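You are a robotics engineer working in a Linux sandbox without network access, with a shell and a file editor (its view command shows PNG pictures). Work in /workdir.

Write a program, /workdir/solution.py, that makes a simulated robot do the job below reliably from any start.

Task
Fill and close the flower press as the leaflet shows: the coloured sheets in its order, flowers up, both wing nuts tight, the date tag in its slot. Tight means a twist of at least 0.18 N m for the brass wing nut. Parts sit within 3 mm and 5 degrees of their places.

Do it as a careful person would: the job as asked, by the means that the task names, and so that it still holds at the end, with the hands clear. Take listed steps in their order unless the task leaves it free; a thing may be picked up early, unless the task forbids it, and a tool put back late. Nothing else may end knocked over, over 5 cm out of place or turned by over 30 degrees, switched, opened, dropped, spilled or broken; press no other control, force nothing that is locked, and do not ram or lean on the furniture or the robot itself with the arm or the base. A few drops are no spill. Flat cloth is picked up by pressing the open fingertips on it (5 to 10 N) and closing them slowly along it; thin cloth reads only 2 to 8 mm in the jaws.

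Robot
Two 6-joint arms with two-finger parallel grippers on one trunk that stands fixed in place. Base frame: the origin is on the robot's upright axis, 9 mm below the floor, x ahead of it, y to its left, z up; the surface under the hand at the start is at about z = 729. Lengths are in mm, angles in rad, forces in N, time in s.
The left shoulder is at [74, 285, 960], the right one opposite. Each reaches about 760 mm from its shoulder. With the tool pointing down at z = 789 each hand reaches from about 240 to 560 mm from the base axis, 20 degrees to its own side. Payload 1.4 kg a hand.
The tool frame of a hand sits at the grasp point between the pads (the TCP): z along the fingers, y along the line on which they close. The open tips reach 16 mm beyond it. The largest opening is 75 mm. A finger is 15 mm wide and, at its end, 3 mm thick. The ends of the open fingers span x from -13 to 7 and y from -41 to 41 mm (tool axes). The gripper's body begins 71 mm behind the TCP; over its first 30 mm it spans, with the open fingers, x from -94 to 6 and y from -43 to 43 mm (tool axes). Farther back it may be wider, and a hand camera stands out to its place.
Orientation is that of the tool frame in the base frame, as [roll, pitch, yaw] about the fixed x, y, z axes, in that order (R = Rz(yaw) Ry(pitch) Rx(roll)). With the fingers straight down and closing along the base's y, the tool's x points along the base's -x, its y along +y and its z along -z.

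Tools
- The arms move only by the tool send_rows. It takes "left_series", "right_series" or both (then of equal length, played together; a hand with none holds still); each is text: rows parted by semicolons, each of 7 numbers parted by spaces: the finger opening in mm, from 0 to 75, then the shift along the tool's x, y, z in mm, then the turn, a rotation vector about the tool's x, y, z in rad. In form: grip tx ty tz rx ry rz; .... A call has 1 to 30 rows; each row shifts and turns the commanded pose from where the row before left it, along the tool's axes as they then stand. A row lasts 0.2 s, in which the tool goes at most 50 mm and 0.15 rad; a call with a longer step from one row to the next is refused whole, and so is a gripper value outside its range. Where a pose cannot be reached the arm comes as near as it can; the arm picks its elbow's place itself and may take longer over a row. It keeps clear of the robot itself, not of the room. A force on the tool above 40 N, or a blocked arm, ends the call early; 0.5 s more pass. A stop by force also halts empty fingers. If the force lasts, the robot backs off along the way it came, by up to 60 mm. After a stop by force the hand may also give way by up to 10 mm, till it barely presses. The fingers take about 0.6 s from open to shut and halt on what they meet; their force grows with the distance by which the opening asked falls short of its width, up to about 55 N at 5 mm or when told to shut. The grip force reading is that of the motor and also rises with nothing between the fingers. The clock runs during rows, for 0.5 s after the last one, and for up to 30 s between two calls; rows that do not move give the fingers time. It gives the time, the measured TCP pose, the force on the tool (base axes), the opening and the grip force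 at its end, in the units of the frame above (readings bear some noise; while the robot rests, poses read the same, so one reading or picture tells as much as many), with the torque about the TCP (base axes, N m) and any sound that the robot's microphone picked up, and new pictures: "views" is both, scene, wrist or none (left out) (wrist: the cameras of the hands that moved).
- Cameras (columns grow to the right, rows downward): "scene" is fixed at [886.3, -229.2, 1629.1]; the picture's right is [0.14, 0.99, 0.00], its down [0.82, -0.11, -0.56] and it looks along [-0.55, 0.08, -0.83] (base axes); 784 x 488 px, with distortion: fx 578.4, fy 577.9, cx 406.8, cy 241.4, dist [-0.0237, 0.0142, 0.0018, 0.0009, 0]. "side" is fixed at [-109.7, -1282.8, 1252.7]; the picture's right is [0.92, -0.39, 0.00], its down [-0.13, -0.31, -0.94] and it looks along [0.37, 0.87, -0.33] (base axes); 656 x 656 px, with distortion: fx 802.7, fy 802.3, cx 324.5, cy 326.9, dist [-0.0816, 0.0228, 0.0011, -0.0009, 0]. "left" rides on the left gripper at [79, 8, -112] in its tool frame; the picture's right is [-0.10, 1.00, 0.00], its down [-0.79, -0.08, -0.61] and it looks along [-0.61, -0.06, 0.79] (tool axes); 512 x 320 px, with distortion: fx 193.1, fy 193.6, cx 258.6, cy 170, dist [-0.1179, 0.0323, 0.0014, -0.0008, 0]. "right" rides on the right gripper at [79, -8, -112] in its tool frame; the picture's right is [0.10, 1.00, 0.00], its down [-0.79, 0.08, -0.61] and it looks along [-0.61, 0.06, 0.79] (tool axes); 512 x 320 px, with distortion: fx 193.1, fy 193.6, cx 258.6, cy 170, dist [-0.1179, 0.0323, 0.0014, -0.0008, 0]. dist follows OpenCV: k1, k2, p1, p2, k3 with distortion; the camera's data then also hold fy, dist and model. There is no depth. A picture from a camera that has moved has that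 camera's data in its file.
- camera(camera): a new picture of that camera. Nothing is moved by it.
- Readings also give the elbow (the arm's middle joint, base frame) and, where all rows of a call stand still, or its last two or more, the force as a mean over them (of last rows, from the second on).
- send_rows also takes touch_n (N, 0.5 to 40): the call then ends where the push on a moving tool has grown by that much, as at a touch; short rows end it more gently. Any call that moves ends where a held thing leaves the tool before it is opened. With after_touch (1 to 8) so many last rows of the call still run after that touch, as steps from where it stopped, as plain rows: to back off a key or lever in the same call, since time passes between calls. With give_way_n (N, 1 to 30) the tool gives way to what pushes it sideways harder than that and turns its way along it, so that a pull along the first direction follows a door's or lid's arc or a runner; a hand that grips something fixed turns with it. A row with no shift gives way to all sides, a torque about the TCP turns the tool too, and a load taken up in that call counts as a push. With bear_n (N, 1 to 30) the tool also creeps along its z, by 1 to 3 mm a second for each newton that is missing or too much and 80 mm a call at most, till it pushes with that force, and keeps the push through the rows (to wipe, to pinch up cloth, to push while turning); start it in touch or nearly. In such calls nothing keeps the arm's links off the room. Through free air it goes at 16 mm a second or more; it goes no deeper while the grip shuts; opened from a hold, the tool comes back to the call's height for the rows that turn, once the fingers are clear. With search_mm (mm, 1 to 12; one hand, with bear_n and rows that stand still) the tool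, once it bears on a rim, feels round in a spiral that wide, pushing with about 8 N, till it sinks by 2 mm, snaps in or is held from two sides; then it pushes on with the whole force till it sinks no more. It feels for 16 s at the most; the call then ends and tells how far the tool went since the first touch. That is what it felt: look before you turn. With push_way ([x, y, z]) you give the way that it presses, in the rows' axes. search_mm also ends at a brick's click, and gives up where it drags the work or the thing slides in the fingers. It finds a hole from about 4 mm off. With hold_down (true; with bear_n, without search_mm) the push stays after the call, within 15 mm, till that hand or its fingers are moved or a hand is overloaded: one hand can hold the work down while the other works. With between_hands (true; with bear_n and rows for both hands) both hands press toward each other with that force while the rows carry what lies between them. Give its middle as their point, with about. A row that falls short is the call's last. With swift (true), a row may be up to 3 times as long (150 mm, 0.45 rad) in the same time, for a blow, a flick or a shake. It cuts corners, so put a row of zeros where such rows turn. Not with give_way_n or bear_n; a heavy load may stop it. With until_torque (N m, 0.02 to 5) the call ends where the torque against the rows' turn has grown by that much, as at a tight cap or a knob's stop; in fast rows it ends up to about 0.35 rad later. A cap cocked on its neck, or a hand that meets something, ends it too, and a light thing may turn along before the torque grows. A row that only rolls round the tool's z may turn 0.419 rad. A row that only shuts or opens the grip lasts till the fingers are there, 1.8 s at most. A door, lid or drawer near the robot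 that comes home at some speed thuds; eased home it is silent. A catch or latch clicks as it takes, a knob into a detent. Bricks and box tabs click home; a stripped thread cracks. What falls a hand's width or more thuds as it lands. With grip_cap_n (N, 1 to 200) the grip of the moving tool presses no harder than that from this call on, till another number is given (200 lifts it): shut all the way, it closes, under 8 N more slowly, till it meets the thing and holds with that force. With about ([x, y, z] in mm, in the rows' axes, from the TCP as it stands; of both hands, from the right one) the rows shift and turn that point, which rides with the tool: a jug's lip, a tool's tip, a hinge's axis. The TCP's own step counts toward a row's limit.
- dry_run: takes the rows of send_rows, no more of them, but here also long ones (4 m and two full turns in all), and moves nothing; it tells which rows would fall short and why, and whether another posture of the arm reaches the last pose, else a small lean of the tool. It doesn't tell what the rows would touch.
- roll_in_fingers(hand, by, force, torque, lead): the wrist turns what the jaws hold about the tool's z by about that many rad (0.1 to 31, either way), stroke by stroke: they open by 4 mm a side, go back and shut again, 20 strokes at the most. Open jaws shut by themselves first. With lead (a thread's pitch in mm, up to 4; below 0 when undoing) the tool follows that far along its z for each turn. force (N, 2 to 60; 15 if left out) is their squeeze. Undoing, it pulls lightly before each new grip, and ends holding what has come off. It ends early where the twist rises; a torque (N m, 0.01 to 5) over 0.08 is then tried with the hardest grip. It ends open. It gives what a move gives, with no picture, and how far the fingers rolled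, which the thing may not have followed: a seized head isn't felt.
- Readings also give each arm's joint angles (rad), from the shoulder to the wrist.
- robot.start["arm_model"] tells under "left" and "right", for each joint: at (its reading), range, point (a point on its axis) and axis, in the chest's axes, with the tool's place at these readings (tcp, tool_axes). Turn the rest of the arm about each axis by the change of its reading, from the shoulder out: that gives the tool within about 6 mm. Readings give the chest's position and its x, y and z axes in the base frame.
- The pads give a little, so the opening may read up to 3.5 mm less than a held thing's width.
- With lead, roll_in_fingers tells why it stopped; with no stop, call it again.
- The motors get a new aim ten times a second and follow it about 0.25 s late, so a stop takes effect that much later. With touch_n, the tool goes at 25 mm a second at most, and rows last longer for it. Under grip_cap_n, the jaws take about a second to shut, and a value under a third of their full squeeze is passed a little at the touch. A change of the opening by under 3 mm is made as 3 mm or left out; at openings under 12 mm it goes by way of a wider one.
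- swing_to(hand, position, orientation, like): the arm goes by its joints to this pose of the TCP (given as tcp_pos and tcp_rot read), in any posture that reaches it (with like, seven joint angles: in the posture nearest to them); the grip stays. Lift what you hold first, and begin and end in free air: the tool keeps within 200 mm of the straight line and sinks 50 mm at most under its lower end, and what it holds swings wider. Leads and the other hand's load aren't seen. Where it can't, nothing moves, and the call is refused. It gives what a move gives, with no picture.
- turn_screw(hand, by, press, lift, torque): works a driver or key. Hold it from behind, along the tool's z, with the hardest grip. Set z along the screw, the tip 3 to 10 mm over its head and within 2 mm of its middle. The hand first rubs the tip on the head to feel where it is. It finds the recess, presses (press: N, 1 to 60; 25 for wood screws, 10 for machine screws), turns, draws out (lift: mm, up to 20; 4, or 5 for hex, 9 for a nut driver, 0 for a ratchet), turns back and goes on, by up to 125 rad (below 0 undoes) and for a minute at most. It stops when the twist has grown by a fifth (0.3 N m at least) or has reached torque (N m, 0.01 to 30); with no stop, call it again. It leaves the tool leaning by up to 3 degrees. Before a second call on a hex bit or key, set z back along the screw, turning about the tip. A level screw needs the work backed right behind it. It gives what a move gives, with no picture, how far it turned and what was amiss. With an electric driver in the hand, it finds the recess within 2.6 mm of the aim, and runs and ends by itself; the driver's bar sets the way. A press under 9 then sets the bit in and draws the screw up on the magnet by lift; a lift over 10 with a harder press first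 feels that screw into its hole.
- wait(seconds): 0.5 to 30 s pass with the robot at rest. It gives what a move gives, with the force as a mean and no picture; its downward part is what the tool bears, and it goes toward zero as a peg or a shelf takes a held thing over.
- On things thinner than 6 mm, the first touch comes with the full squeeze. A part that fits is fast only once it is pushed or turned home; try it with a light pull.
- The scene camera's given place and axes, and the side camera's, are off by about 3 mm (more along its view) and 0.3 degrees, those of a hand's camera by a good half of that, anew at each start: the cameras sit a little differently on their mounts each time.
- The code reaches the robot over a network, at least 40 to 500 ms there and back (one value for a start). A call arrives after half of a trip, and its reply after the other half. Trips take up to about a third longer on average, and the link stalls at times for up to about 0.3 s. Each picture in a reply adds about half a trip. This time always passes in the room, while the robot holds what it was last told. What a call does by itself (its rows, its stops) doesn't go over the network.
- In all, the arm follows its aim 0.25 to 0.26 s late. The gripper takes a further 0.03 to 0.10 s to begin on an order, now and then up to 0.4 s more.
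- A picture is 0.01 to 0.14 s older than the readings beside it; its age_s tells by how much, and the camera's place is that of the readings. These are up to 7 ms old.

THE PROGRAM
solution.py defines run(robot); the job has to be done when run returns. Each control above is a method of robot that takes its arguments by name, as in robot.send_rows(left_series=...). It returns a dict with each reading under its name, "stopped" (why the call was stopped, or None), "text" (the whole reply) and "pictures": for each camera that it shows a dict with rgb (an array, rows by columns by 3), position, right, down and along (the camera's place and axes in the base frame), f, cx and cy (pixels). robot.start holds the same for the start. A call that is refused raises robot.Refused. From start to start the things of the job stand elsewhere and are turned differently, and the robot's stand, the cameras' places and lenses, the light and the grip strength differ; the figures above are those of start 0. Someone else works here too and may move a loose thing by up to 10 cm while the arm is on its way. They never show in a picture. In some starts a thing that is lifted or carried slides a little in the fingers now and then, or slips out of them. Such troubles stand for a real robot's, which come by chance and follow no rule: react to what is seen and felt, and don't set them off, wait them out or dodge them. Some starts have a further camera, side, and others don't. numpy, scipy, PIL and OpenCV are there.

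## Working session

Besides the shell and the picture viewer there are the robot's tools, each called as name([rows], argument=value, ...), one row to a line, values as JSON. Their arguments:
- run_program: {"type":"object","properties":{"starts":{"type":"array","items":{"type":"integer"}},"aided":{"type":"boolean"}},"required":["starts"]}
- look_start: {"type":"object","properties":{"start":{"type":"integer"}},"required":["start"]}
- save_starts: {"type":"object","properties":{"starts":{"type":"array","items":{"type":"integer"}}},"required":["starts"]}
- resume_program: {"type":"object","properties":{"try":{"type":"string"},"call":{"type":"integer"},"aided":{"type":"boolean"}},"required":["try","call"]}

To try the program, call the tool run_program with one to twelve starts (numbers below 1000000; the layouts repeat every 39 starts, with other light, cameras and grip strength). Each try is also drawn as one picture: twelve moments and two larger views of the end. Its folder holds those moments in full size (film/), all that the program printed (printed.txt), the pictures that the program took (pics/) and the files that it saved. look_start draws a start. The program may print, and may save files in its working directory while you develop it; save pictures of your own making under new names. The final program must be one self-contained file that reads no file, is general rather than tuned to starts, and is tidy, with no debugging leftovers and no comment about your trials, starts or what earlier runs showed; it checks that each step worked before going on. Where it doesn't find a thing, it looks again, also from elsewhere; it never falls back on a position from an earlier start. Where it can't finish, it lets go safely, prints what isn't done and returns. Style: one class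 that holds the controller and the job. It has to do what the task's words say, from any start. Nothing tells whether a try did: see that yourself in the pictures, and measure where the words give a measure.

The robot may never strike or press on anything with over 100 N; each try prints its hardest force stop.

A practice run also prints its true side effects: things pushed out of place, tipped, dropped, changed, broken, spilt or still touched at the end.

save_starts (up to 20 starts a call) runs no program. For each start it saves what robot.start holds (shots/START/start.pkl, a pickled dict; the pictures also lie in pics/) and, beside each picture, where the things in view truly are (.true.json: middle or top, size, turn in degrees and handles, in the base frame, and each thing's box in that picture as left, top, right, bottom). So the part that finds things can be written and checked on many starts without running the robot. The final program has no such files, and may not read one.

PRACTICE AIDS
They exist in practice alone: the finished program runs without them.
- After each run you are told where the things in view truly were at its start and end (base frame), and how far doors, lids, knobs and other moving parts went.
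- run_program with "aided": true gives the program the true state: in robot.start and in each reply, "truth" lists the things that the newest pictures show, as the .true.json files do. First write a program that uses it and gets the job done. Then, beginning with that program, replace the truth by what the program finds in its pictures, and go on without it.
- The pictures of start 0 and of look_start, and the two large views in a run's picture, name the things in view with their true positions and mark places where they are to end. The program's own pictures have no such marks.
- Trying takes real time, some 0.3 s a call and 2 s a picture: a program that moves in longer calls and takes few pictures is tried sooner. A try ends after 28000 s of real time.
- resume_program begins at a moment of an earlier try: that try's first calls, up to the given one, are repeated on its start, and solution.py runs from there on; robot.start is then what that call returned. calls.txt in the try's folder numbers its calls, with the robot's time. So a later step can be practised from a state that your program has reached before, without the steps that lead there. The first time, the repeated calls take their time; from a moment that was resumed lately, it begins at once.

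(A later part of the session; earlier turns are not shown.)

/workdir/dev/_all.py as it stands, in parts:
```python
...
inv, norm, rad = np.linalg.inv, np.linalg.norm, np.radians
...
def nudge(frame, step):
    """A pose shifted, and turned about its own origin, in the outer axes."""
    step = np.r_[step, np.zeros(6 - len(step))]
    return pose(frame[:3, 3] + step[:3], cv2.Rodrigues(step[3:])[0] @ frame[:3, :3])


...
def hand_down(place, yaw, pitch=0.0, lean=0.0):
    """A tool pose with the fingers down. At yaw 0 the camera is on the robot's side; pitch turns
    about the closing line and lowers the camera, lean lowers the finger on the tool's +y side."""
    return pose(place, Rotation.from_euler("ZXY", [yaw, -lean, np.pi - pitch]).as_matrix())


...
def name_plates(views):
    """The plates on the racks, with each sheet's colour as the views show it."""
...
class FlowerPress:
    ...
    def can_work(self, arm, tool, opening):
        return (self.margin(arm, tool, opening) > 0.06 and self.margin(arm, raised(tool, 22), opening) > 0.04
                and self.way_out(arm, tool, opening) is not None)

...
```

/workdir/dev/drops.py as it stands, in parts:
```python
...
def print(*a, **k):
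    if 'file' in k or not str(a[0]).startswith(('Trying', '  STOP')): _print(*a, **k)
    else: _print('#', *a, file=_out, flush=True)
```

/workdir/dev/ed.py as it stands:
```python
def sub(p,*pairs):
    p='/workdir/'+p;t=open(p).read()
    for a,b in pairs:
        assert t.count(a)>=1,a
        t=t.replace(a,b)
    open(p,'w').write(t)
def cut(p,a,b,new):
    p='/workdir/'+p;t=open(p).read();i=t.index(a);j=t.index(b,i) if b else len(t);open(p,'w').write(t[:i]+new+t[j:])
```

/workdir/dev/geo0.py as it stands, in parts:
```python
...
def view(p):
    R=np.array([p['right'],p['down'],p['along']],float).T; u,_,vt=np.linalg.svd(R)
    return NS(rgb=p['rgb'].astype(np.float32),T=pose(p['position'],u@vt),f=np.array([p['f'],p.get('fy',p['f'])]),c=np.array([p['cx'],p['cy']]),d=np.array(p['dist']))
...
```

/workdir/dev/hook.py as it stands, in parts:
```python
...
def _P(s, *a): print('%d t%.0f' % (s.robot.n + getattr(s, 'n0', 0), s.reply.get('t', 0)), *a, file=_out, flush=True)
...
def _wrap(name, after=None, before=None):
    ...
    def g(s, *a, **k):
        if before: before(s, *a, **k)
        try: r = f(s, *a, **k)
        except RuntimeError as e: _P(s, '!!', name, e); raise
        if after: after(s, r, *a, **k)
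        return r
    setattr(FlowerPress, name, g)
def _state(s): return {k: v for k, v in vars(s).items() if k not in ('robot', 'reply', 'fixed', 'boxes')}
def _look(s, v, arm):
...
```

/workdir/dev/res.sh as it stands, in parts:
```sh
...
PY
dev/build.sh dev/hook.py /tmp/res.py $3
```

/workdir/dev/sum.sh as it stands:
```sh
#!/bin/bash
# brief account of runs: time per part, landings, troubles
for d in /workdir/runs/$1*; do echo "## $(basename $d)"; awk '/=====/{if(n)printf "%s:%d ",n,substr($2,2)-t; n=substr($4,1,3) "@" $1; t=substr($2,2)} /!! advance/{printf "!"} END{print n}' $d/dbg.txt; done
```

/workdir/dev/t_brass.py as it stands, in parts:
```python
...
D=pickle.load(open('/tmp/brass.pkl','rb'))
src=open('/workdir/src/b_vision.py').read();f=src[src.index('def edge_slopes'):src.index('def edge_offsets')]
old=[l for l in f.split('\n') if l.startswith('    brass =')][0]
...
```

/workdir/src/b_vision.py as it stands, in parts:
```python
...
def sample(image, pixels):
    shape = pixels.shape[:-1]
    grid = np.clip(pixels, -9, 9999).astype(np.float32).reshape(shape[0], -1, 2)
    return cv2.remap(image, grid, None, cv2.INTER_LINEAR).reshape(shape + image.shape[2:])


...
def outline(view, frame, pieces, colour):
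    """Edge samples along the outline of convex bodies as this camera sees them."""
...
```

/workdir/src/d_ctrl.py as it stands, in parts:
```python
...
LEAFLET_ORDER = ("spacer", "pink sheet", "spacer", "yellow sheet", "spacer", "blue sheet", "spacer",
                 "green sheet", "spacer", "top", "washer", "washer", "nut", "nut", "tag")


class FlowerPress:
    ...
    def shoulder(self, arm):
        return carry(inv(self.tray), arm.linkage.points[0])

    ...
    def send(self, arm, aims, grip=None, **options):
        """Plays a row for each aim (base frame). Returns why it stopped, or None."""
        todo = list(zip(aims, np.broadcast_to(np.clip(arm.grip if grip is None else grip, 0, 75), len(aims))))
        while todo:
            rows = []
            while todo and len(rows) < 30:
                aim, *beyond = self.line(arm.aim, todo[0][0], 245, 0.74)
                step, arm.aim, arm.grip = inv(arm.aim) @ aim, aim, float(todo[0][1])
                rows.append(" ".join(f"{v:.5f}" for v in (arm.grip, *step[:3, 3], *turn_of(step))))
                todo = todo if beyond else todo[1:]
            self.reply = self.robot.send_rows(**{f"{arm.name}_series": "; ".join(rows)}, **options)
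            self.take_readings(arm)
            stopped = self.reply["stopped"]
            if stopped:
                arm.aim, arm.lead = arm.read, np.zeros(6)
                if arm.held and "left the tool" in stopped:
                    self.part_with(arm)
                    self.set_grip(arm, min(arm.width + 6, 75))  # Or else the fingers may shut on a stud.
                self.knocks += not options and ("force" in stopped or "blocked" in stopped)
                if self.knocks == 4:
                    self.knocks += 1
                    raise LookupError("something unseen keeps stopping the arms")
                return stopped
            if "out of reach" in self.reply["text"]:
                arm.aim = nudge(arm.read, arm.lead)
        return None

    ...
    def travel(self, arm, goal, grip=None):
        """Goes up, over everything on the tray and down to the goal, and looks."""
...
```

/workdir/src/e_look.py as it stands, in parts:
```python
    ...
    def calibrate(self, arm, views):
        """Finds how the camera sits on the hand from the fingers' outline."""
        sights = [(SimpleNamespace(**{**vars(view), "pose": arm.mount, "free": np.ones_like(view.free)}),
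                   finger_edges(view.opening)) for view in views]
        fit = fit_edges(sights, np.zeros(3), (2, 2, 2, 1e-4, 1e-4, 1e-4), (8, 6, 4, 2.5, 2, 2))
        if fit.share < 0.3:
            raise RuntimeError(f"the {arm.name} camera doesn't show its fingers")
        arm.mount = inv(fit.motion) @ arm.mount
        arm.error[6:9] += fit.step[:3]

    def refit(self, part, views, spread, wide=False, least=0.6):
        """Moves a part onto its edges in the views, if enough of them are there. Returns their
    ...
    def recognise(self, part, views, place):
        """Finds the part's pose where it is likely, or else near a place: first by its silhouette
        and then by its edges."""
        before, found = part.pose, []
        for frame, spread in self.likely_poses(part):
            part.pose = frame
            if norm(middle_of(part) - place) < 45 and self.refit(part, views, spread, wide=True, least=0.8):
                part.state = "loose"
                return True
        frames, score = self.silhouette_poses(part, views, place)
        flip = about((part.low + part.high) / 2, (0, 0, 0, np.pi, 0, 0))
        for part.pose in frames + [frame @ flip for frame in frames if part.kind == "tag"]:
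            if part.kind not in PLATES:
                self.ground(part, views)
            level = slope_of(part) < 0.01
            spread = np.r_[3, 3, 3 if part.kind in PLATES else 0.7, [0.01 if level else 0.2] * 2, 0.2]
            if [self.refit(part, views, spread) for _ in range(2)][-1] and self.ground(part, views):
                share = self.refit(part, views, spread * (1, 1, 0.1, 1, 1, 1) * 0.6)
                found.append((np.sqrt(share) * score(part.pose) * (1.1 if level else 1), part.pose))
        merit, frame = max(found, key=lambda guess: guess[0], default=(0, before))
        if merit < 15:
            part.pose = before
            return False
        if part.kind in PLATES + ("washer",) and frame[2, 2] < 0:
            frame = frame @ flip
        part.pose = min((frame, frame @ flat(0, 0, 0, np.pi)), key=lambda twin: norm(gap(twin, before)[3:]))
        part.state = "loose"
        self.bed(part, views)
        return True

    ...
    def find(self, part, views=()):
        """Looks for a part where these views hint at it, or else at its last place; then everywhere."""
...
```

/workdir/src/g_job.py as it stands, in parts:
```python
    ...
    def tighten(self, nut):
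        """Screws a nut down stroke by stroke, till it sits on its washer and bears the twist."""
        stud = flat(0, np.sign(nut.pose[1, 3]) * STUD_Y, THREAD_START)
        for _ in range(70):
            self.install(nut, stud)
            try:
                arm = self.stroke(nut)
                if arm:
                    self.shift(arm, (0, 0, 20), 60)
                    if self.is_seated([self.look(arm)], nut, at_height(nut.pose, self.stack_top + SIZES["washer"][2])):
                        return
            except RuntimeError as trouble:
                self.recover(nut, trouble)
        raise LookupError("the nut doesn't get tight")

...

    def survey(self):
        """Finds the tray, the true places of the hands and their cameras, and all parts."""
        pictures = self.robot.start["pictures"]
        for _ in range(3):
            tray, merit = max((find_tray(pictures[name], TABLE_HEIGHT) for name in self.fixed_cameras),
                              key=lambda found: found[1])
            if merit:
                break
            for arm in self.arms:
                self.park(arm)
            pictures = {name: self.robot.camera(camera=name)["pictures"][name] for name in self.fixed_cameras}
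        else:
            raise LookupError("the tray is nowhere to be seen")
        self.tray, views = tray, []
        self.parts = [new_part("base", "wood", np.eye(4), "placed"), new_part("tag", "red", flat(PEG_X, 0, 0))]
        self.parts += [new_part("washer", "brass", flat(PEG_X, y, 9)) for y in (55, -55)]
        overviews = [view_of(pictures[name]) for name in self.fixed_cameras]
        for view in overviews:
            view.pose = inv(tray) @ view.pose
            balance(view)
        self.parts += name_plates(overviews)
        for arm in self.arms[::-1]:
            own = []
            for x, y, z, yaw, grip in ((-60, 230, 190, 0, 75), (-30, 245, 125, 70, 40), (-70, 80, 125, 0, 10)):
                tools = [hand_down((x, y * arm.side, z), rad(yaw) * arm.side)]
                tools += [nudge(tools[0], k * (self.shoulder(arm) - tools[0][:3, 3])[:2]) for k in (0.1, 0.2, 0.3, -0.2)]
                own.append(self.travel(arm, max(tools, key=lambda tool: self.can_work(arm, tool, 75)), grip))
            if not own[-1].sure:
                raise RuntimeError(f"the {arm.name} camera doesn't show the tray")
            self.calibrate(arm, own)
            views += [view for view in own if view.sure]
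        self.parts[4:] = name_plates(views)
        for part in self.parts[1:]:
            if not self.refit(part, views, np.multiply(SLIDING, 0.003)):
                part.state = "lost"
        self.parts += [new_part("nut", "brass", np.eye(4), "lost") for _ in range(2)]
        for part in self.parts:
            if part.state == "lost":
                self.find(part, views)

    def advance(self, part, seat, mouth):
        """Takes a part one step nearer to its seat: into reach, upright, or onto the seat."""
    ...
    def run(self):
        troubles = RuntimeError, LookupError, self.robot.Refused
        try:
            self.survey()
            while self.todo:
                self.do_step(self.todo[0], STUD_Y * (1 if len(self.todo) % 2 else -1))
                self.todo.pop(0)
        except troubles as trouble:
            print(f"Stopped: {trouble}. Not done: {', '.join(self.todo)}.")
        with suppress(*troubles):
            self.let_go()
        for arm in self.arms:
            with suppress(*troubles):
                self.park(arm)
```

View /workdir/v/m.png

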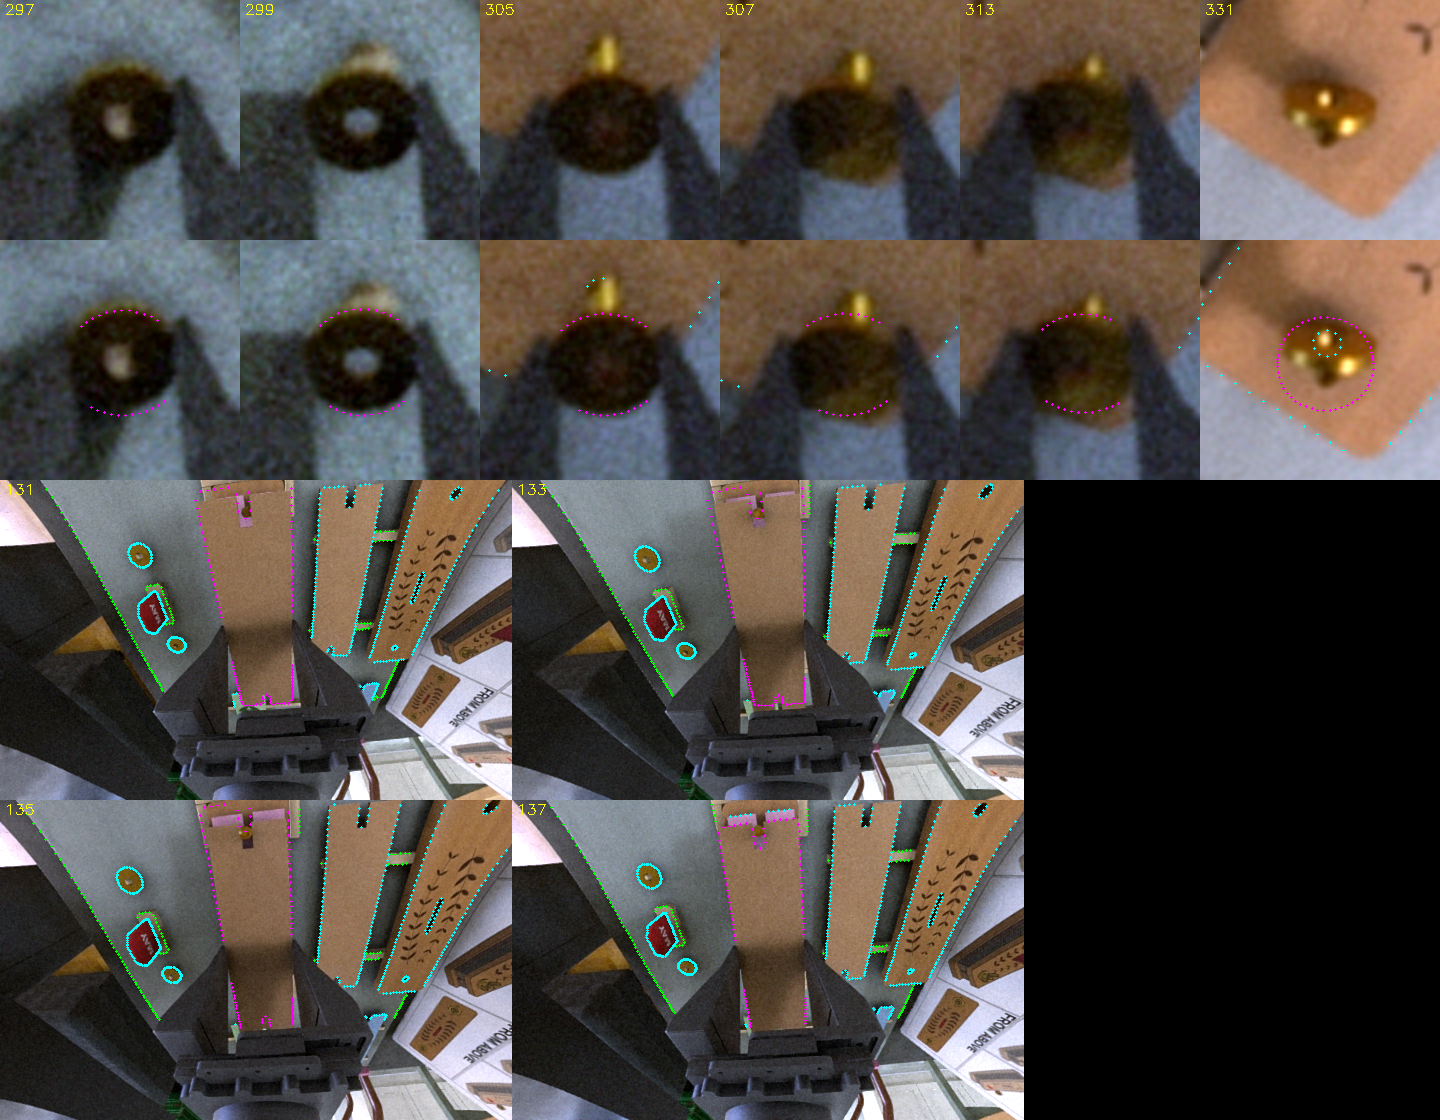

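```bash
cd /workdir/dev && cat > /tmp/e.py <<'EOF'
from ed import *
sub('src/b_vision.py',('''    shape = pixels.shape[:-1]
    grid = np.clip(pixels, -9, 9999).astype(np.float32).reshape(shape[0], -1, 2)
    return cv2.remap(image, grid, None, cv2.INTER_LINEAR).reshape(shape + image.shape[2:])
''','''    shape = pixels.shape[:-1] + image.shape[2:]
    if not pixels.size:
        return np.zeros(shape)
    grid = np.clip(pixels, -9, 9999).astype(np.float32).reshape(shape[0], -1, 2)
    return cv2.remap(image, grid, None, cv2.INTER_LINEAR).reshape(shape)
'''))
sub('src/d_ctrl.py',('''                self.knocks += not options and ("force" in stopped or "blocked" in stopped)
                if self.knocks == 4:
                    self.knocks += 1
                    raise LookupError("something unseen keeps stopping the arms")
''','''                if not options and ("force" in stopped or "blocked" in stopped):
                    self.knocks += 1
                    if self.knocks > 3:
                        raise LookupError("something unseen keeps stopping the arms")
'''),
('''"green sheet", "spacer", "top", "washer", "washer", "nut", "nut", "tag")
''','''"green sheet", "spacer", "top", "washer", "washer", "nut", "nut", "tag")
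MISHAPS = RuntimeError, ValueError, cv2.error  # The last two come of a picture that no fit can use.
'''))
sub('src/g_job.py',('except RuntimeError as trouble','except MISHAPS as trouble'),
('troubles = RuntimeError, LookupError, self.robot.Refused','troubles = *MISHAPS, LookupError, self.robot.Refused'),
('''            if part.state == "lost":
                self.find(part, views)
''','''            if part.state == "lost":
                with suppress(LookupError):  # It may be under a plate, and is looked for again in its turn.
                    self.find(part, views)
'''))
cut('src/g_job.py','''        for arm in self.arms[::-1]:
            own = []''','        self.parts[4:] = name_plates(views)','''        views = [view for arm in self.arms[::-1] for view in self.look_round(arm)]
''')
sub('src/g_job.py',('        self.tray, views = tray, []\n','        self.tray = tray\n'),
('''    def survey(self):''','''    def look_round(self, arm):
        """Views of a hand's half of the tray, from which it learns its true place and its camera's."""
        views = []
        for _ in range(3):
            for x, y, z, yaw, grip in ((-60, 230, 190, 0, 75), (-30, 245, 125, 70, 40), (-70, 80, 125, 0, 10)):
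                tools = [hand_down((x, y * arm.side, z), rad(yaw) * arm.side)]
                tools += [nudge(tools[0], k * (self.shoulder(arm) - tools[0][:3, 3])[:2]) for k in (0.1, 0.2, 0.3, -0.2)]
                with suppress(RuntimeError):
                    views.append(self.travel(arm, max(tools, key=lambda tool: self.can_work(arm, tool, 75)), grip))
            if len(views) > 2 and views[-1].sure and self.calibrate(arm, views):
                return [view for view in views if view.sure]
        raise LookupError(f"the {arm.name} camera doesn't show the tray and the fingers")

    def survey(self):'''))
sub('src/e_look.py',('''from the fingers' outline."""''','''from the fingers' outline. Returns whether it could."""'''),
('''            raise RuntimeError(f"the {arm.name} camera doesn't show its fingers")
''','''            return False
'''),('''        arm.error[6:9] += fit.step[:3]
''','''        arm.error[6:9] += fit.step[:3]
        return True
'''))
sub('dev/hook.py',("        except RuntimeError as e: _P(s, '!!', name, e); raise\n","        except RuntimeError as e: _P(s, '!!', name, e); raise\n        except Exception as e:\n            if type(e) is not LookupError and name in ('advance', 'stroke'): print('BUG', s.robot.n, traceback.format_exc()[-300:])\n            raise\n"))
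EOF
PYTHONPATH=. python3 /tmp/e.py; cd ..; dev/build.sh dev/hook.py dev/drops.py
```

```text
1926 solution.py
```

run_program(starts=[246,212,213,214,215,216,218,219])

```text
start 246: the program ran to its end; ended at 1426 s after 663 calls; force stops 0; side effects: none; picture: runs/036_start246/film.png
truly, at the start (base frame, mm): corrugated spacer middle [224.0, 231.0, 736.0], turned -87.0 degrees; daisy blotter sheet middle [429.0, -249.0, 735.0], turned -87.0 degrees; corrugated spacer middle [314.0, 235.0, 736.0], turned -87.0 degrees; violet blotter sheet middle [249.0, -259.0, 735.0], turned -87.0 degrees; corrugated spacer middle [403.0, 240.0, 736.0], turned -87.0 degrees; poppy blotter sheet middle [519.0, -245.0, 735.0], turned -87.0 degrees; corrugated spacer middle [493.0, 245.0, 736.0], turned -87.0 degrees; fern blotter sheet middle [339.0, -254.0, 735.0], turned -87.0 degrees; corrugated spacer middle [444.0, -3.0, 736.0], turned -87.0 degrees; flower press top middle [526.0, 1.0, 740.0], turned -87.0 degrees; brass washer middle [244.0, 41.0, 735.0], turned -87.0 degrees; brass washer middle [249.0, -68.0, 735.0], turned -87.0 degrees; date tag middle [246.0, -14.0, 749.0], turned -87.0 degrees; brass wing nut middle [193.0, -87.0, 732.0], turned -82.0 degrees; brass wing nut middle [191.0, 97.0, 732.0], turned 7.0 degrees; flower press base middle [359.0, -8.0, 762.0], turned -87.0 degrees
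truly, at the end (base frame, mm): corrugated spacer middle [359.0, -8.0, 740.0], turned -87.0 degrees; daisy blotter sheet middle [359.0, -7.0, 743.0], turned -87.0 degrees; corrugated spacer middle [359.0, -9.0, 746.0], turned -87.0 degrees; violet blotter sheet middle [360.0, -8.0, 749.0], turned -87.0 degrees; corrugated spacer middle [359.0, -8.0, 752.0], turned -87.0 degrees; poppy blotter sheet middle [360.0, -8.0, 755.0], turned -87.0 degrees; corrugated spacer middle [359.0, -9.0, 764.0], turned -87.0 degrees; fern blotter sheet middle [360.0, -9.0, 761.0], turned -87.0 degrees; corrugated spacer middle [360.0, -9.0, 758.0], turned -87.0 degrees; flower press top middle [359.0, -8.0, 772.0], turned -87.0 degrees; brass washer middle [355.0, 70.0, 780.0], turned -87.0 degrees; brass washer middle [364.0, -86.0, 780.0], turned -79.0 degrees; date tag middle [359.0, -8.0, 794.0], turned -87.0 degrees; brass wing nut middle [363.0, -86.0, 789.0], turned -132.0 degrees; brass wing nut middle [356.0, 70.0, 789.0], turned -43.0 degrees; badge press lever middle [253.0, 533.0, 1063.0], turned to -0.0 degrees (shut 0.0, open 70.0)
truly, parts that move: badge press lever turns from 0 (shut) to 70 (open) degrees: -0 at the start, -0 to -0 on the way, -0 at the end; badge press ram slides from 0 (shut) to 52 (open) mm: -0 at the start, -0 to -0 on the way, -0 at the end
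calls 663 real 2286 s, of it robot 2203 s

start 212: the program ran to its end; ended at 1342 s after 661 calls; force stops 0; side effects: none; picture: runs/036_start212/film.png
truly, at the start (base frame, mm): corrugated spacer middle [229.0, 265.0, 743.0], turned -85.0 degrees; daisy blotter sheet middle [454.0, -206.0, 742.0], turned -85.0 degrees; corrugated spacer middle [318.0, 274.0, 743.0], turned -85.0 degrees; violet blotter sheet middle [275.0, -223.0, 742.0], turned -85.0 degrees; corrugated spacer middle [408.0, 282.0, 743.0], turned -85.0 degrees; poppy blotter sheet middle [544.0, -197.0, 742.0], turned -85.0 degrees; corrugated spacer middle [497.0, 291.0, 743.0], turned -85.0 degrees; fern blotter sheet middle [364.0, -214.0, 742.0], turned -85.0 degrees; corrugated spacer middle [459.0, 41.0, 743.0], turned -85.0 degrees; flower press top middle [540.0, 49.0, 747.0], turned -85.0 degrees; brass washer middle [256.0, 77.0, 742.0], turned -85.0 degrees; brass washer middle [267.0, -33.0, 742.0], turned -85.0 degrees; date tag middle [262.0, 22.0, 756.0], turned -85.0 degrees; brass wing nut middle [199.0, 74.0, 739.0], turned 46.0 degrees; brass wing nut middle [232.0, 122.0, 739.0], turned 107.0 degrees; flower press base middle [374.0, 33.0, 768.0], turned -85.0 degrees
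truly, at the end (base frame, mm): corrugated spacer middle [373.0, 33.0, 747.0], turned -85.0 degrees; daisy blotter sheet middle [374.0, 33.0, 750.0], turned -85.0 degrees; corrugated spacer middle [374.0, 32.0, 753.0], turned -85.0 degrees; violet blotter sheet middle [374.0, 33.0, 756.0], turned -85.0 degrees; corrugated spacer middle [374.0, 34.0, 759.0], turned -85.0 degrees; poppy blotter sheet middle [374.0, 34.0, 762.0], turned -85.0 degrees; corrugated spacer middle [373.0, 34.0, 771.0], turned -85.0 degrees; fern blotter sheet middle [374.0, 32.0, 768.0], turned -85.0 degrees; corrugated spacer middle [374.0, 33.0, 765.0], turned -85.0 degrees; flower press top middle [374.0, 33.0, 779.0], turned -85.0 degrees; brass washer middle [367.0, 111.0, 786.0], turned -78.0 degrees; brass washer middle [381.0, -45.0, 786.0], turned -144.0 degrees; date tag middle [373.0, 32.0, 801.0], turned -85.0 degrees; brass wing nut middle [381.0, -45.0, 795.0], turned -99.0 degrees; brass wing nut middle [367.0, 111.0, 795.0], turned 38.0 degrees; badge press lever middle [245.0, 568.0, 1070.0], turned to -0.0 degrees (shut 0.0, open 70.0)
truly, parts that move: badge press lever turns from 0 (shut) to 70 (open) degrees: -0 at the start, -0 to -0 on the way, -0 at the end
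calls 661 real 2153 s, of it robot 2076 s

start 213: the program ran to its end; ended at 1686 s after 728 calls; force stops 1, the hardest at 52 N; side effects: none; picture: runs/036_start213/film.png
truly, at the start (base frame, mm): corrugated spacer middle [311.0, 187.0, 745.0], turned -83.0 degrees; daisy blotter sheet middle [548.0, -277.0, 744.0], turned -83.0 degrees; corrugated spacer middle [400.0, 198.0, 745.0], turned -83.0 degrees; violet blotter sheet middle [370.0, -299.0, 744.0], turned -83.0 degrees; corrugated spacer middle [489.0, 209.0, 745.0], turned -83.0 degrees; poppy blotter sheet middle [638.0, -267.0, 744.0], turned -83.0 degrees; corrugated spacer middle [579.0, 220.0, 745.0], turned -83.0 degrees; fern blotter sheet middle [459.0, -288.0, 744.0], turned -83.0 degrees; corrugated spacer middle [547.0, -31.0, 745.0], turned -83.0 degrees; flower press top middle [628.0, -21.0, 749.0], turned -83.0 degrees; brass washer middle [344.0, 0.0, 743.0], turned -83.0 degrees; brass washer middle [357.0, -109.0, 743.0], turned -83.0 degrees; date tag middle [350.0, -55.0, 758.0], turned -83.0 degrees; brass wing nut middle [383.0, 10.0, 740.0], turned 45.0 degrees; brass wing nut middle [287.0, -14.0, 740.0], turned -170.0 degrees; flower press base middle [462.0, -41.0, 770.0], turned -83.0 degrees
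truly, at the end (base frame, mm): corrugated spacer middle [489.0, -53.0, 754.0], turned -99.0 degrees; daisy blotter sheet middle [490.0, -52.0, 757.0], turned -99.0 degrees; corrugated spacer middle [490.0, -52.0, 760.0], turned -99.0 degrees; violet blotter sheet middle [490.0, -51.0, 763.0], turned -99.0 degrees; corrugated spacer middle [489.0, -51.0, 766.0], turned -99.0 degrees; poppy blotter sheet middle [490.0, -51.0, 769.0], turned -99.0 degrees; corrugated spacer middle [490.0, -50.0, 778.0], turned -99.0 degrees; fern blotter sheet middle [491.0, -50.0, 775.0], turned -99.0 degrees; corrugated spacer middle [489.0, -52.0, 772.0], turned -99.0 degrees; flower press top middle [490.0, -51.0, 786.0], turned -99.0 degrees; brass washer middle [502.0, 27.0, 789.0], turned -160.0 degrees; brass washer middle [478.0, -126.0, 798.0], turned -98.0 degrees; date tag middle [367.0, -25.0, 758.0], turned -83.0 degrees; brass wing nut middle [503.0, 28.0, 798.0], turned 10.0 degrees; brass wing nut middle [478.0, -126.0, 807.0], turned -45.0 degrees; badge press lever middle [319.0, 491.0, 1071.0], turned to -0.0 degrees (shut 0.0, open 70.0)
truly, parts that move: badge press lever turns from 0 (shut) to 70 (open) degrees: -0 at the start, -0 to -0 on the way, -0 at the end; badge press ram slides from 0 (shut) to 52 (open) mm: -0 at the start, -0 to -0 on the way, -0 at the end
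Stopped: the nut isn't where it was. Not done: nut, tag.
calls 728 real 2510 s, of it robot 2410 s

start 214: the program ran to its end; ended at 1733 s after 804 calls; force stops 0; side effects: none; picture: runs/036_start214/film.png
truly, at the start (base frame, mm): corrugated spacer middle [345.0, 115.0, 743.0], turned -89.0 degrees; daisy blotter sheet middle [536.0, -371.0, 742.0], turned -89.0 degrees; corrugated spacer middle [435.0, 117.0, 743.0], turned -89.0 degrees; violet blotter sheet middle [356.0, -375.0, 742.0], turned -89.0 degrees; corrugated spacer middle [525.0, 119.0, 743.0], turned -89.0 degrees; poppy blotter sheet middle [626.0, -369.0, 742.0], turned -89.0 degrees; corrugated spacer middle [615.0, 121.0, 743.0], turned -89.0 degrees; fern blotter sheet middle [446.0, -373.0, 742.0], turned -89.0 degrees; corrugated spacer middle [559.0, -126.0, 743.0], turned -89.0 degrees; flower press top middle [641.0, -124.0, 747.0], turned -89.0 degrees; brass washer middle [360.0, -75.0, 741.0], turned -89.0 degrees; brass washer middle [362.0, -185.0, 741.0], turned -89.0 degrees; date tag middle [361.0, -130.0, 756.0], turned -89.0 degrees; brass wing nut middle [403.0, -153.0, 738.0], turned -102.0 degrees; brass wing nut middle [280.0, -266.0, 729.0], turned 140.0 degrees; badge press ram middle [399.0, 416.0, 854.0], slid to -0.0 (shut 0.0, open 52.0)
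truly, at the end (base frame, mm): corrugated spacer middle [474.0, -128.0, 751.0], turned -88.0 degrees; daisy blotter sheet middle [473.0, -128.0, 754.0], turned -88.0 degrees; corrugated spacer middle [473.0, -128.0, 757.0], turned -88.0 degrees; violet blotter sheet middle [473.0, -128.0, 760.0], turned -88.0 degrees; corrugated spacer middle [474.0, -129.0, 763.0], turned -88.0 degrees; poppy blotter sheet middle [473.0, -129.0, 766.0], turned -88.0 degrees; corrugated spacer middle [473.0, -129.0, 775.0], turned -88.0 degrees; fern blotter sheet middle [473.0, -129.0, 772.0], turned -88.0 degrees; corrugated spacer middle [473.0, -128.0, 769.0], turned -88.0 degrees; flower press top middle [474.0, -129.0, 783.0], turned -88.0 degrees; brass washer middle [472.0, -51.0, 793.0], turned -76.0 degrees; brass washer middle [476.0, -207.0, 787.0], turned -79.0 degrees; date tag middle [361.0, -130.0, 756.0], turned -89.0 degrees; brass wing nut middle [472.0, -51.0, 802.0], turned -128.0 degrees; brass wing nut middle [477.0, -207.0, 796.0], turned 110.0 degrees; badge press lever middle [384.0, 416.0, 1069.0], turned to -0.0 degrees (shut 0.0, open 70.0)
truly, parts that move: badge press ram slides from 0 (shut) to 52 (open) mm: -0 at the start, -0 to -0 on the way, -0 at the end; badge press lever turns from 0 (shut) to 70 (open) degrees: -0 at the start, -0 to -0 on the way, -0 at the end
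Stopped: the nut isn't where it was. Not done: nut, tag.
calls 804 real 2628 s, of it robot 2521 s

start 215: the program ran to its end; ended at 1561 s after 790 calls; force stops 0; side effects: none; picture: runs/036_start215/film.png
truly, at the start (base frame, mm): corrugated spacer middle [331.0, 173.0, 745.0], turned -91.0 degrees; daisy blotter sheet middle [505.0, -319.0, 744.0], turned -91.0 degrees; corrugated spacer middle [421.0, 172.0, 745.0], turned -91.0 degrees; violet blotter sheet middle [325.0, -317.0, 744.0], turned -91.0 degrees; corrugated spacer middle [511.0, 171.0, 745.0], turned -91.0 degrees; poppy blotter sheet middle [595.0, -320.0, 744.0], turned -91.0 degrees; corrugated spacer middle [601.0, 169.0, 745.0], turned -91.0 degrees; fern blotter sheet middle [415.0, -318.0, 744.0], turned -91.0 degrees; corrugated spacer middle [536.0, -75.0, 745.0], turned -91.0 degrees; flower press top middle [618.0, -76.0, 749.0], turned -91.0 degrees; brass washer middle [339.0, -17.0, 744.0], turned -91.0 degrees; brass washer middle [337.0, -127.0, 744.0], turned -91.0 degrees; date tag middle [338.0, -72.0, 758.0], turned -91.0 degrees; brass wing nut middle [281.0, -33.0, 741.0], turned -74.0 degrees; brass wing nut middle [401.0, 49.0, 741.0], turned -74.0 degrees; flower press base middle [451.0, -74.0, 770.0], turned -91.0 degrees
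truly, at the end (base frame, mm): corrugated spacer middle [451.0, -74.0, 749.0], turned -91.0 degrees; daisy blotter sheet middle [452.0, -73.0, 752.0], turned -91.0 degrees; corrugated spacer middle [452.0, -74.0, 755.0], turned -91.0 degrees; violet blotter sheet middle [451.0, -74.0, 758.0], turned -91.0 degrees; corrugated spacer middle [451.0, -74.0, 761.0], turned -91.0 degrees; poppy blotter sheet middle [452.0, -73.0, 764.0], turned -91.0 degrees; corrugated spacer middle [451.0, -74.0, 773.0], turned -91.0 degrees; fern blotter sheet middle [452.0, -73.0, 770.0], turned -91.0 degrees; corrugated spacer middle [451.0, -74.0, 767.0], turned 89.0 degrees; flower press top middle [451.0, -73.0, 781.0], turned -91.0 degrees; brass washer middle [453.0, 4.0, 788.0], turned -148.0 degrees; brass washer middle [450.0, -151.0, 788.0], turned -123.0 degrees; date tag middle [451.0, -72.0, 803.0], turned -91.0 degrees; brass wing nut middle [450.0, -151.0, 797.0], turned 51.0 degrees; brass wing nut middle [453.0, 5.0, 797.0], turned -164.0 degrees; badge press lever middle [380.0, 472.0, 1071.0], turned to -0.0 degrees (shut 0.0, open 70.0)
truly, parts that move: badge press lever turns from 0 (shut) to 70 (open) degrees: -0 at the start, -0 to -0 on the way, -0 at the end
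calls 790 real 2423 s, of it robot 2350 s

start 216: the program ran to its end; ended at 1813 s after 784 calls; force stops 0; side effects: none; picture: runs/036_start216/film.png
truly, at the start (base frame, mm): corrugated spacer middle [386.0, 119.0, 732.0], turned -97.0 degrees; daisy blotter sheet middle [506.0, -390.0, 731.0], turned -97.0 degrees; corrugated spacer middle [476.0, 108.0, 732.0], turned -97.0 degrees; violet blotter sheet middle [328.0, -368.0, 731.0], turned -97.0 degrees; corrugated spacer middle [565.0, 97.0, 732.0], turned -97.0 degrees; poppy blotter sheet middle [596.0, -400.0, 731.0], turned -97.0 degrees; corrugated spacer middle [654.0, 86.0, 732.0], turned -97.0 degrees; fern blotter sheet middle [417.0, -379.0, 731.0], turned -97.0 degrees; corrugated spacer middle [563.0, -150.0, 732.0], turned -97.0 degrees; flower press top middle [645.0, -160.0, 736.0], turned -97.0 degrees; brass washer middle [373.0, -71.0, 731.0], turned -97.0 degrees; brass washer middle [360.0, -181.0, 731.0], turned -97.0 degrees; date tag middle [367.0, -126.0, 745.0], turned -97.0 degrees; brass wing nut middle [426.0, -55.0, 728.0], turned -117.0 degrees; brass wing nut middle [311.0, -160.0, 728.0], turned 94.0 degrees; flower press base middle [479.0, -139.0, 758.0], turned -97.0 degrees
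truly, at the end (base frame, mm): corrugated spacer middle [480.0, -139.0, 736.0], turned -96.0 degrees; daisy blotter sheet middle [480.0, -139.0, 739.0], turned -96.0 degrees; corrugated spacer middle [479.0, -139.0, 742.0], turned -96.0 degrees; violet blotter sheet middle [479.0, -139.0, 745.0], turned -96.0 degrees; corrugated spacer middle [480.0, -139.0, 748.0], turned -97.0 degrees; poppy blotter sheet middle [480.0, -139.0, 751.0], turned -97.0 degrees; corrugated spacer middle [479.0, -139.0, 760.0], turned -96.0 degrees; fern blotter sheet middle [478.0, -140.0, 757.0], turned -97.0 degrees; corrugated spacer middle [479.0, -140.0, 754.0], turned 84.0 degrees; flower press top middle [478.0, -139.0, 768.0], turned -97.0 degrees; brass washer middle [488.0, -62.0, 776.0], turned -90.0 degrees; brass washer middle [470.0, -217.0, 776.0], turned -97.0 degrees; date tag middle [480.0, -139.0, 790.0], turned -97.0 degrees; brass wing nut middle [488.0, -62.0, 785.0], turned -172.0 degrees; brass wing nut middle [470.0, -217.0, 785.0], turned 43.0 degrees; badge press lever middle [467.0, 411.0, 1059.0], turned to -0.0 degrees (shut 0.0, open 70.0)
truly, parts that move: badge press lever turns from 0 (shut) to 70 (open) degrees: -0 at the start, -0 to -0 on the way, -0 at the end; badge press ram slides from 0 (shut) to 52 (open) mm: -0 at the start, -0 to -0 on the way, -0 at the end
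calls 784 real 2846 s, of it robot 2761 s

start 218: the program ran to its end; ended at 1887 s after 724 calls; force stops 0; side effects: none; picture: runs/036_start218/film.png
truly, at the start (base frame, mm): corrugated spacer middle [323.0, 101.0, 748.0], turned -96.0 degrees; daisy blotter sheet middle [448.0, -406.0, 747.0], turned -96.0 degrees; corrugated spacer middle [412.0, 91.0, 748.0], turned -96.0 degrees; violet blotter sheet middle [269.0, -386.0, 747.0], turned -96.0 degrees; corrugated spacer middle [501.0, 81.0, 748.0], turned -96.0 degrees; poppy blotter sheet middle [537.0, -416.0, 747.0], turned -96.0 degrees; corrugated spacer middle [591.0, 71.0, 748.0], turned -96.0 degrees; fern blotter sheet middle [358.0, -396.0, 747.0], turned -96.0 degrees; corrugated spacer middle [503.0, -166.0, 748.0], turned -96.0 degrees; flower press top middle [584.0, -175.0, 752.0], turned -96.0 degrees; brass washer middle [312.0, -89.0, 747.0], turned -96.0 degrees; brass washer middle [300.0, -199.0, 747.0], turned -96.0 degrees; date tag middle [306.0, -144.0, 761.0], turned -96.0 degrees; brass wing nut middle [311.0, -243.0, 744.0], turned -133.0 degrees; brass wing nut middle [276.0, -91.0, 744.0], turned -91.0 degrees; flower press base middle [418.0, -156.0, 773.0], turned -96.0 degrees
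truly, at the end (base frame, mm): corrugated spacer middle [418.0, -157.0, 752.0], turned -97.0 degrees; daisy blotter sheet middle [418.0, -157.0, 755.0], turned -97.0 degrees; corrugated spacer middle [417.0, -156.0, 758.0], turned -96.0 degrees; violet blotter sheet middle [417.0, -157.0, 761.0], turned -97.0 degrees; corrugated spacer middle [418.0, -156.0, 764.0], turned -97.0 degrees; poppy blotter sheet middle [417.0, -157.0, 767.0], turned -97.0 degrees; corrugated spacer middle [418.0, -156.0, 776.0], turned -97.0 degrees; fern blotter sheet middle [417.0, -157.0, 773.0], turned -97.0 degrees; corrugated spacer middle [418.0, -157.0, 770.0], turned 83.0 degrees; flower press top middle [417.0, -156.0, 784.0], turned -97.0 degrees; brass washer middle [426.0, -79.0, 791.0], turned -136.0 degrees; brass washer middle [409.0, -234.0, 791.0], turned -92.0 degrees; date tag middle [418.0, -156.0, 806.0], turned -97.0 degrees; brass wing nut middle [409.0, -234.0, 800.0], turned 150.0 degrees; brass wing nut middle [427.0, -79.0, 800.0], turned -111.0 degrees; badge press lever middle [400.0, 394.0, 1074.0], turned to -0.0 degrees (shut 0.0, open 70.0)
truly, parts that move: badge press lever turns from 0 (shut) to 70 (open) degrees: -0 at the start, -0 to -0 on the way, -0 at the end; badge press ram slides from 0 (shut) to 52 (open) mm: -0 at the start, -0 to -0 on the way, -0 at the end
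calls 724 real 2796 s, of it robot 2716 s

start 219: the program ran to its end; ended at 1375 s after 639 calls; force stops 0; side effects: none; picture: runs/036_start219/film.png
truly, at the start (base frame, mm): corrugated spacer middle [249.0, 289.0, 744.0], turned -85.0 degrees; daisy blotter sheet middle [473.0, -182.0, 743.0], turned -85.0 degrees; corrugated spacer middle [339.0, 298.0, 744.0], turned -85.0 degrees; violet blotter sheet middle [294.0, -199.0, 743.0], turned -85.0 degrees; corrugated spacer middle [428.0, 306.0, 744.0], turned -85.0 degrees; poppy blotter sheet middle [563.0, -174.0, 743.0], turned -85.0 degrees; corrugated spacer middle [518.0, 314.0, 744.0], turned -85.0 degrees; fern blotter sheet middle [383.0, -190.0, 743.0], turned -85.0 degrees; corrugated spacer middle [479.0, 64.0, 744.0], turned -85.0 degrees; flower press top middle [560.0, 72.0, 748.0], turned -85.0 degrees; brass washer middle [276.0, 101.0, 743.0], turned -85.0 degrees; brass washer middle [286.0, -8.0, 743.0], turned -85.0 degrees; date tag middle [281.0, 46.0, 757.0], turned -85.0 degrees; brass wing nut middle [228.0, -26.0, 740.0], turned 20.0 degrees; brass wing nut middle [295.0, 165.0, 740.0], turned -134.0 degrees; flower press base middle [394.0, 57.0, 770.0], turned -85.0 degrees
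truly, at the end (base frame, mm): corrugated spacer middle [394.0, 57.0, 748.0], turned -85.0 degrees; daisy blotter sheet middle [395.0, 57.0, 751.0], turned -85.0 degrees; corrugated spacer middle [394.0, 57.0, 754.0], turned -85.0 degrees; violet blotter sheet middle [394.0, 57.0, 757.0], turned -85.0 degrees; corrugated spacer middle [394.0, 57.0, 760.0], turned -85.0 degrees; poppy blotter sheet middle [395.0, 58.0, 763.0], turned -85.0 degrees; corrugated spacer middle [395.0, 56.0, 772.0], turned -85.0 degrees; fern blotter sheet middle [395.0, 57.0, 769.0], turned -85.0 degrees; corrugated spacer middle [394.0, 56.0, 766.0], turned -85.0 degrees; flower press top middle [395.0, 58.0, 780.0], turned -85.0 degrees; brass washer middle [388.0, 135.0, 788.0], turned -85.0 degrees; brass washer middle [400.0, -20.0, 788.0], turned -145.0 degrees; date tag middle [394.0, 57.0, 802.0], turned -85.0 degrees; brass wing nut middle [401.0, -21.0, 797.0], turned -92.0 degrees; brass wing nut middle [387.0, 135.0, 797.0], turned 164.0 degrees; badge press lever middle [266.0, 592.0, 1071.0], turned to -0.0 degrees (shut 0.0, open 70.0)
truly, parts that move: badge press lever turns from 0 (shut) to 70 (open) degrees: -0 at the start, -0 to -0 on the way, -0 at the end
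calls 639 real 2234 s, of it robot 2173 s
```

```bash
cd /workdir/dev; for r in 213 214; do ./sum.sh 036_start$r | grep -o "was@.*"; grep -n "^#" ../runs/036_start$r/dbg.txt | cut -c1-130 | head -6; done
```

```text
was@301:66 was@333:54 nut@360:40 tig@385:296 nut@505:44 tig@529:100 nut@569:188 !nut@638:38 nut@648:32 !nut@658:32 nut@669:24 !nut@678:58 !nut@701:55 !nut@717
88:#   STOP 58 stopped in row 8 (right hand): the held thing left the tool; the commanded pose is now the measured one
93:# Trying again: the right arm didn't finish a move (stopped in row 8 (right hand): the held thing left the tool; the commanded 
732:#   STOP 493 stopped in row 13 (left hand): the torque grew by the amount asked; the commanded pose is now the measured one
812:# Trying again: the nut isn't between the fingers.
873:# Trying again: the nut isn't between the fingers.
892:# Trying again: the nut isn't where it was.
was@338:63 was@372:48 nut@398:37 tig@421:297 nut@541:25 nut@554:53 tig@583:287 tig@699:12 !nut@705:29 !nut@718:45 !nut@732:33 !nut@741:28 !nut@749:25 !nut@758:31 !nut@768:56 !nut@794
804:#   STOP 529 stopped in row 19 (right hand): the torque grew by the amount asked; the commanded pose is now the measured one
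959:#   STOP 687 stopped in row 8 (right hand): the torque grew by the amount asked; the commanded pose is now the measured one
973:# Trying again: the nut isn't between the fingers.
990:#   STOP 717 stopped in row 9 (right hand): the held thing left the tool; the commanded pose is now the measured one
994:# Trying again: the right arm didn't finish a move (stopped in row 9 (right hand): the held thing left the tool; the commanded
1017:# Trying again: the nut isn't where it was.
```

```bash
cd /workdir; ls; ls dev dev/src; wc -l dev/src/*; cat dev/src/g_job.py
```

```text
__pycache__
dev
pics
runs
shots
solution.py
src
start0
v
dev:
_all.py
ba.py
ba2.py
boot.py
build.sh
calls.py
crop.py
d.sh
dr.sh
drops.py
ed.py
exp10.py
exp11.py
exp2.py
exp3.py
exp4.py
exp5.py
exp6.py
exp7.py
exp8.py
exp9.py
fing.py
fit0.py
geo0.py
hook.py
hyst.py
lag.py
lean.py
lib.py
mont.py
notes.py
ov.py
plans.sh
q.py
rec.py
res.sh
short.py
sol_031.py
sum.sh
survey.py
survey2.py
t1.py
t10.py
t11.py
t12.py
t13.py
t14.py
t15.py
t16.py
t17.py
t18.py
t19.py
t2.py
t20.py
t21.py
t22.py
t3.py
t4.py
t5.py
t6.py
t7.py
t8.py
t9.py
t_brass.py
t_drag.py
t_drop.py
t_find.py
t_free.py
t_ins.py
t_land.py
t_land2.py
t_land3.py
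t_leaf.py
t_mk.py
t_nut.py
t_nut2.py
t_nuts.py
t_oor.py
t_plan.py
t_rec.py
t_slide.py
t_stroke.py
t_tag.py
t_tray.py
t_watch.py
tagtest.py
trays.pkl
v004.pkl
x.py
x2.py
zz.pyls: cannot access 'dev/src': No such file or directory
wc: 'dev/src/*': No such file or directory
cat: dev/src/g_job.py: No such file or directory
```

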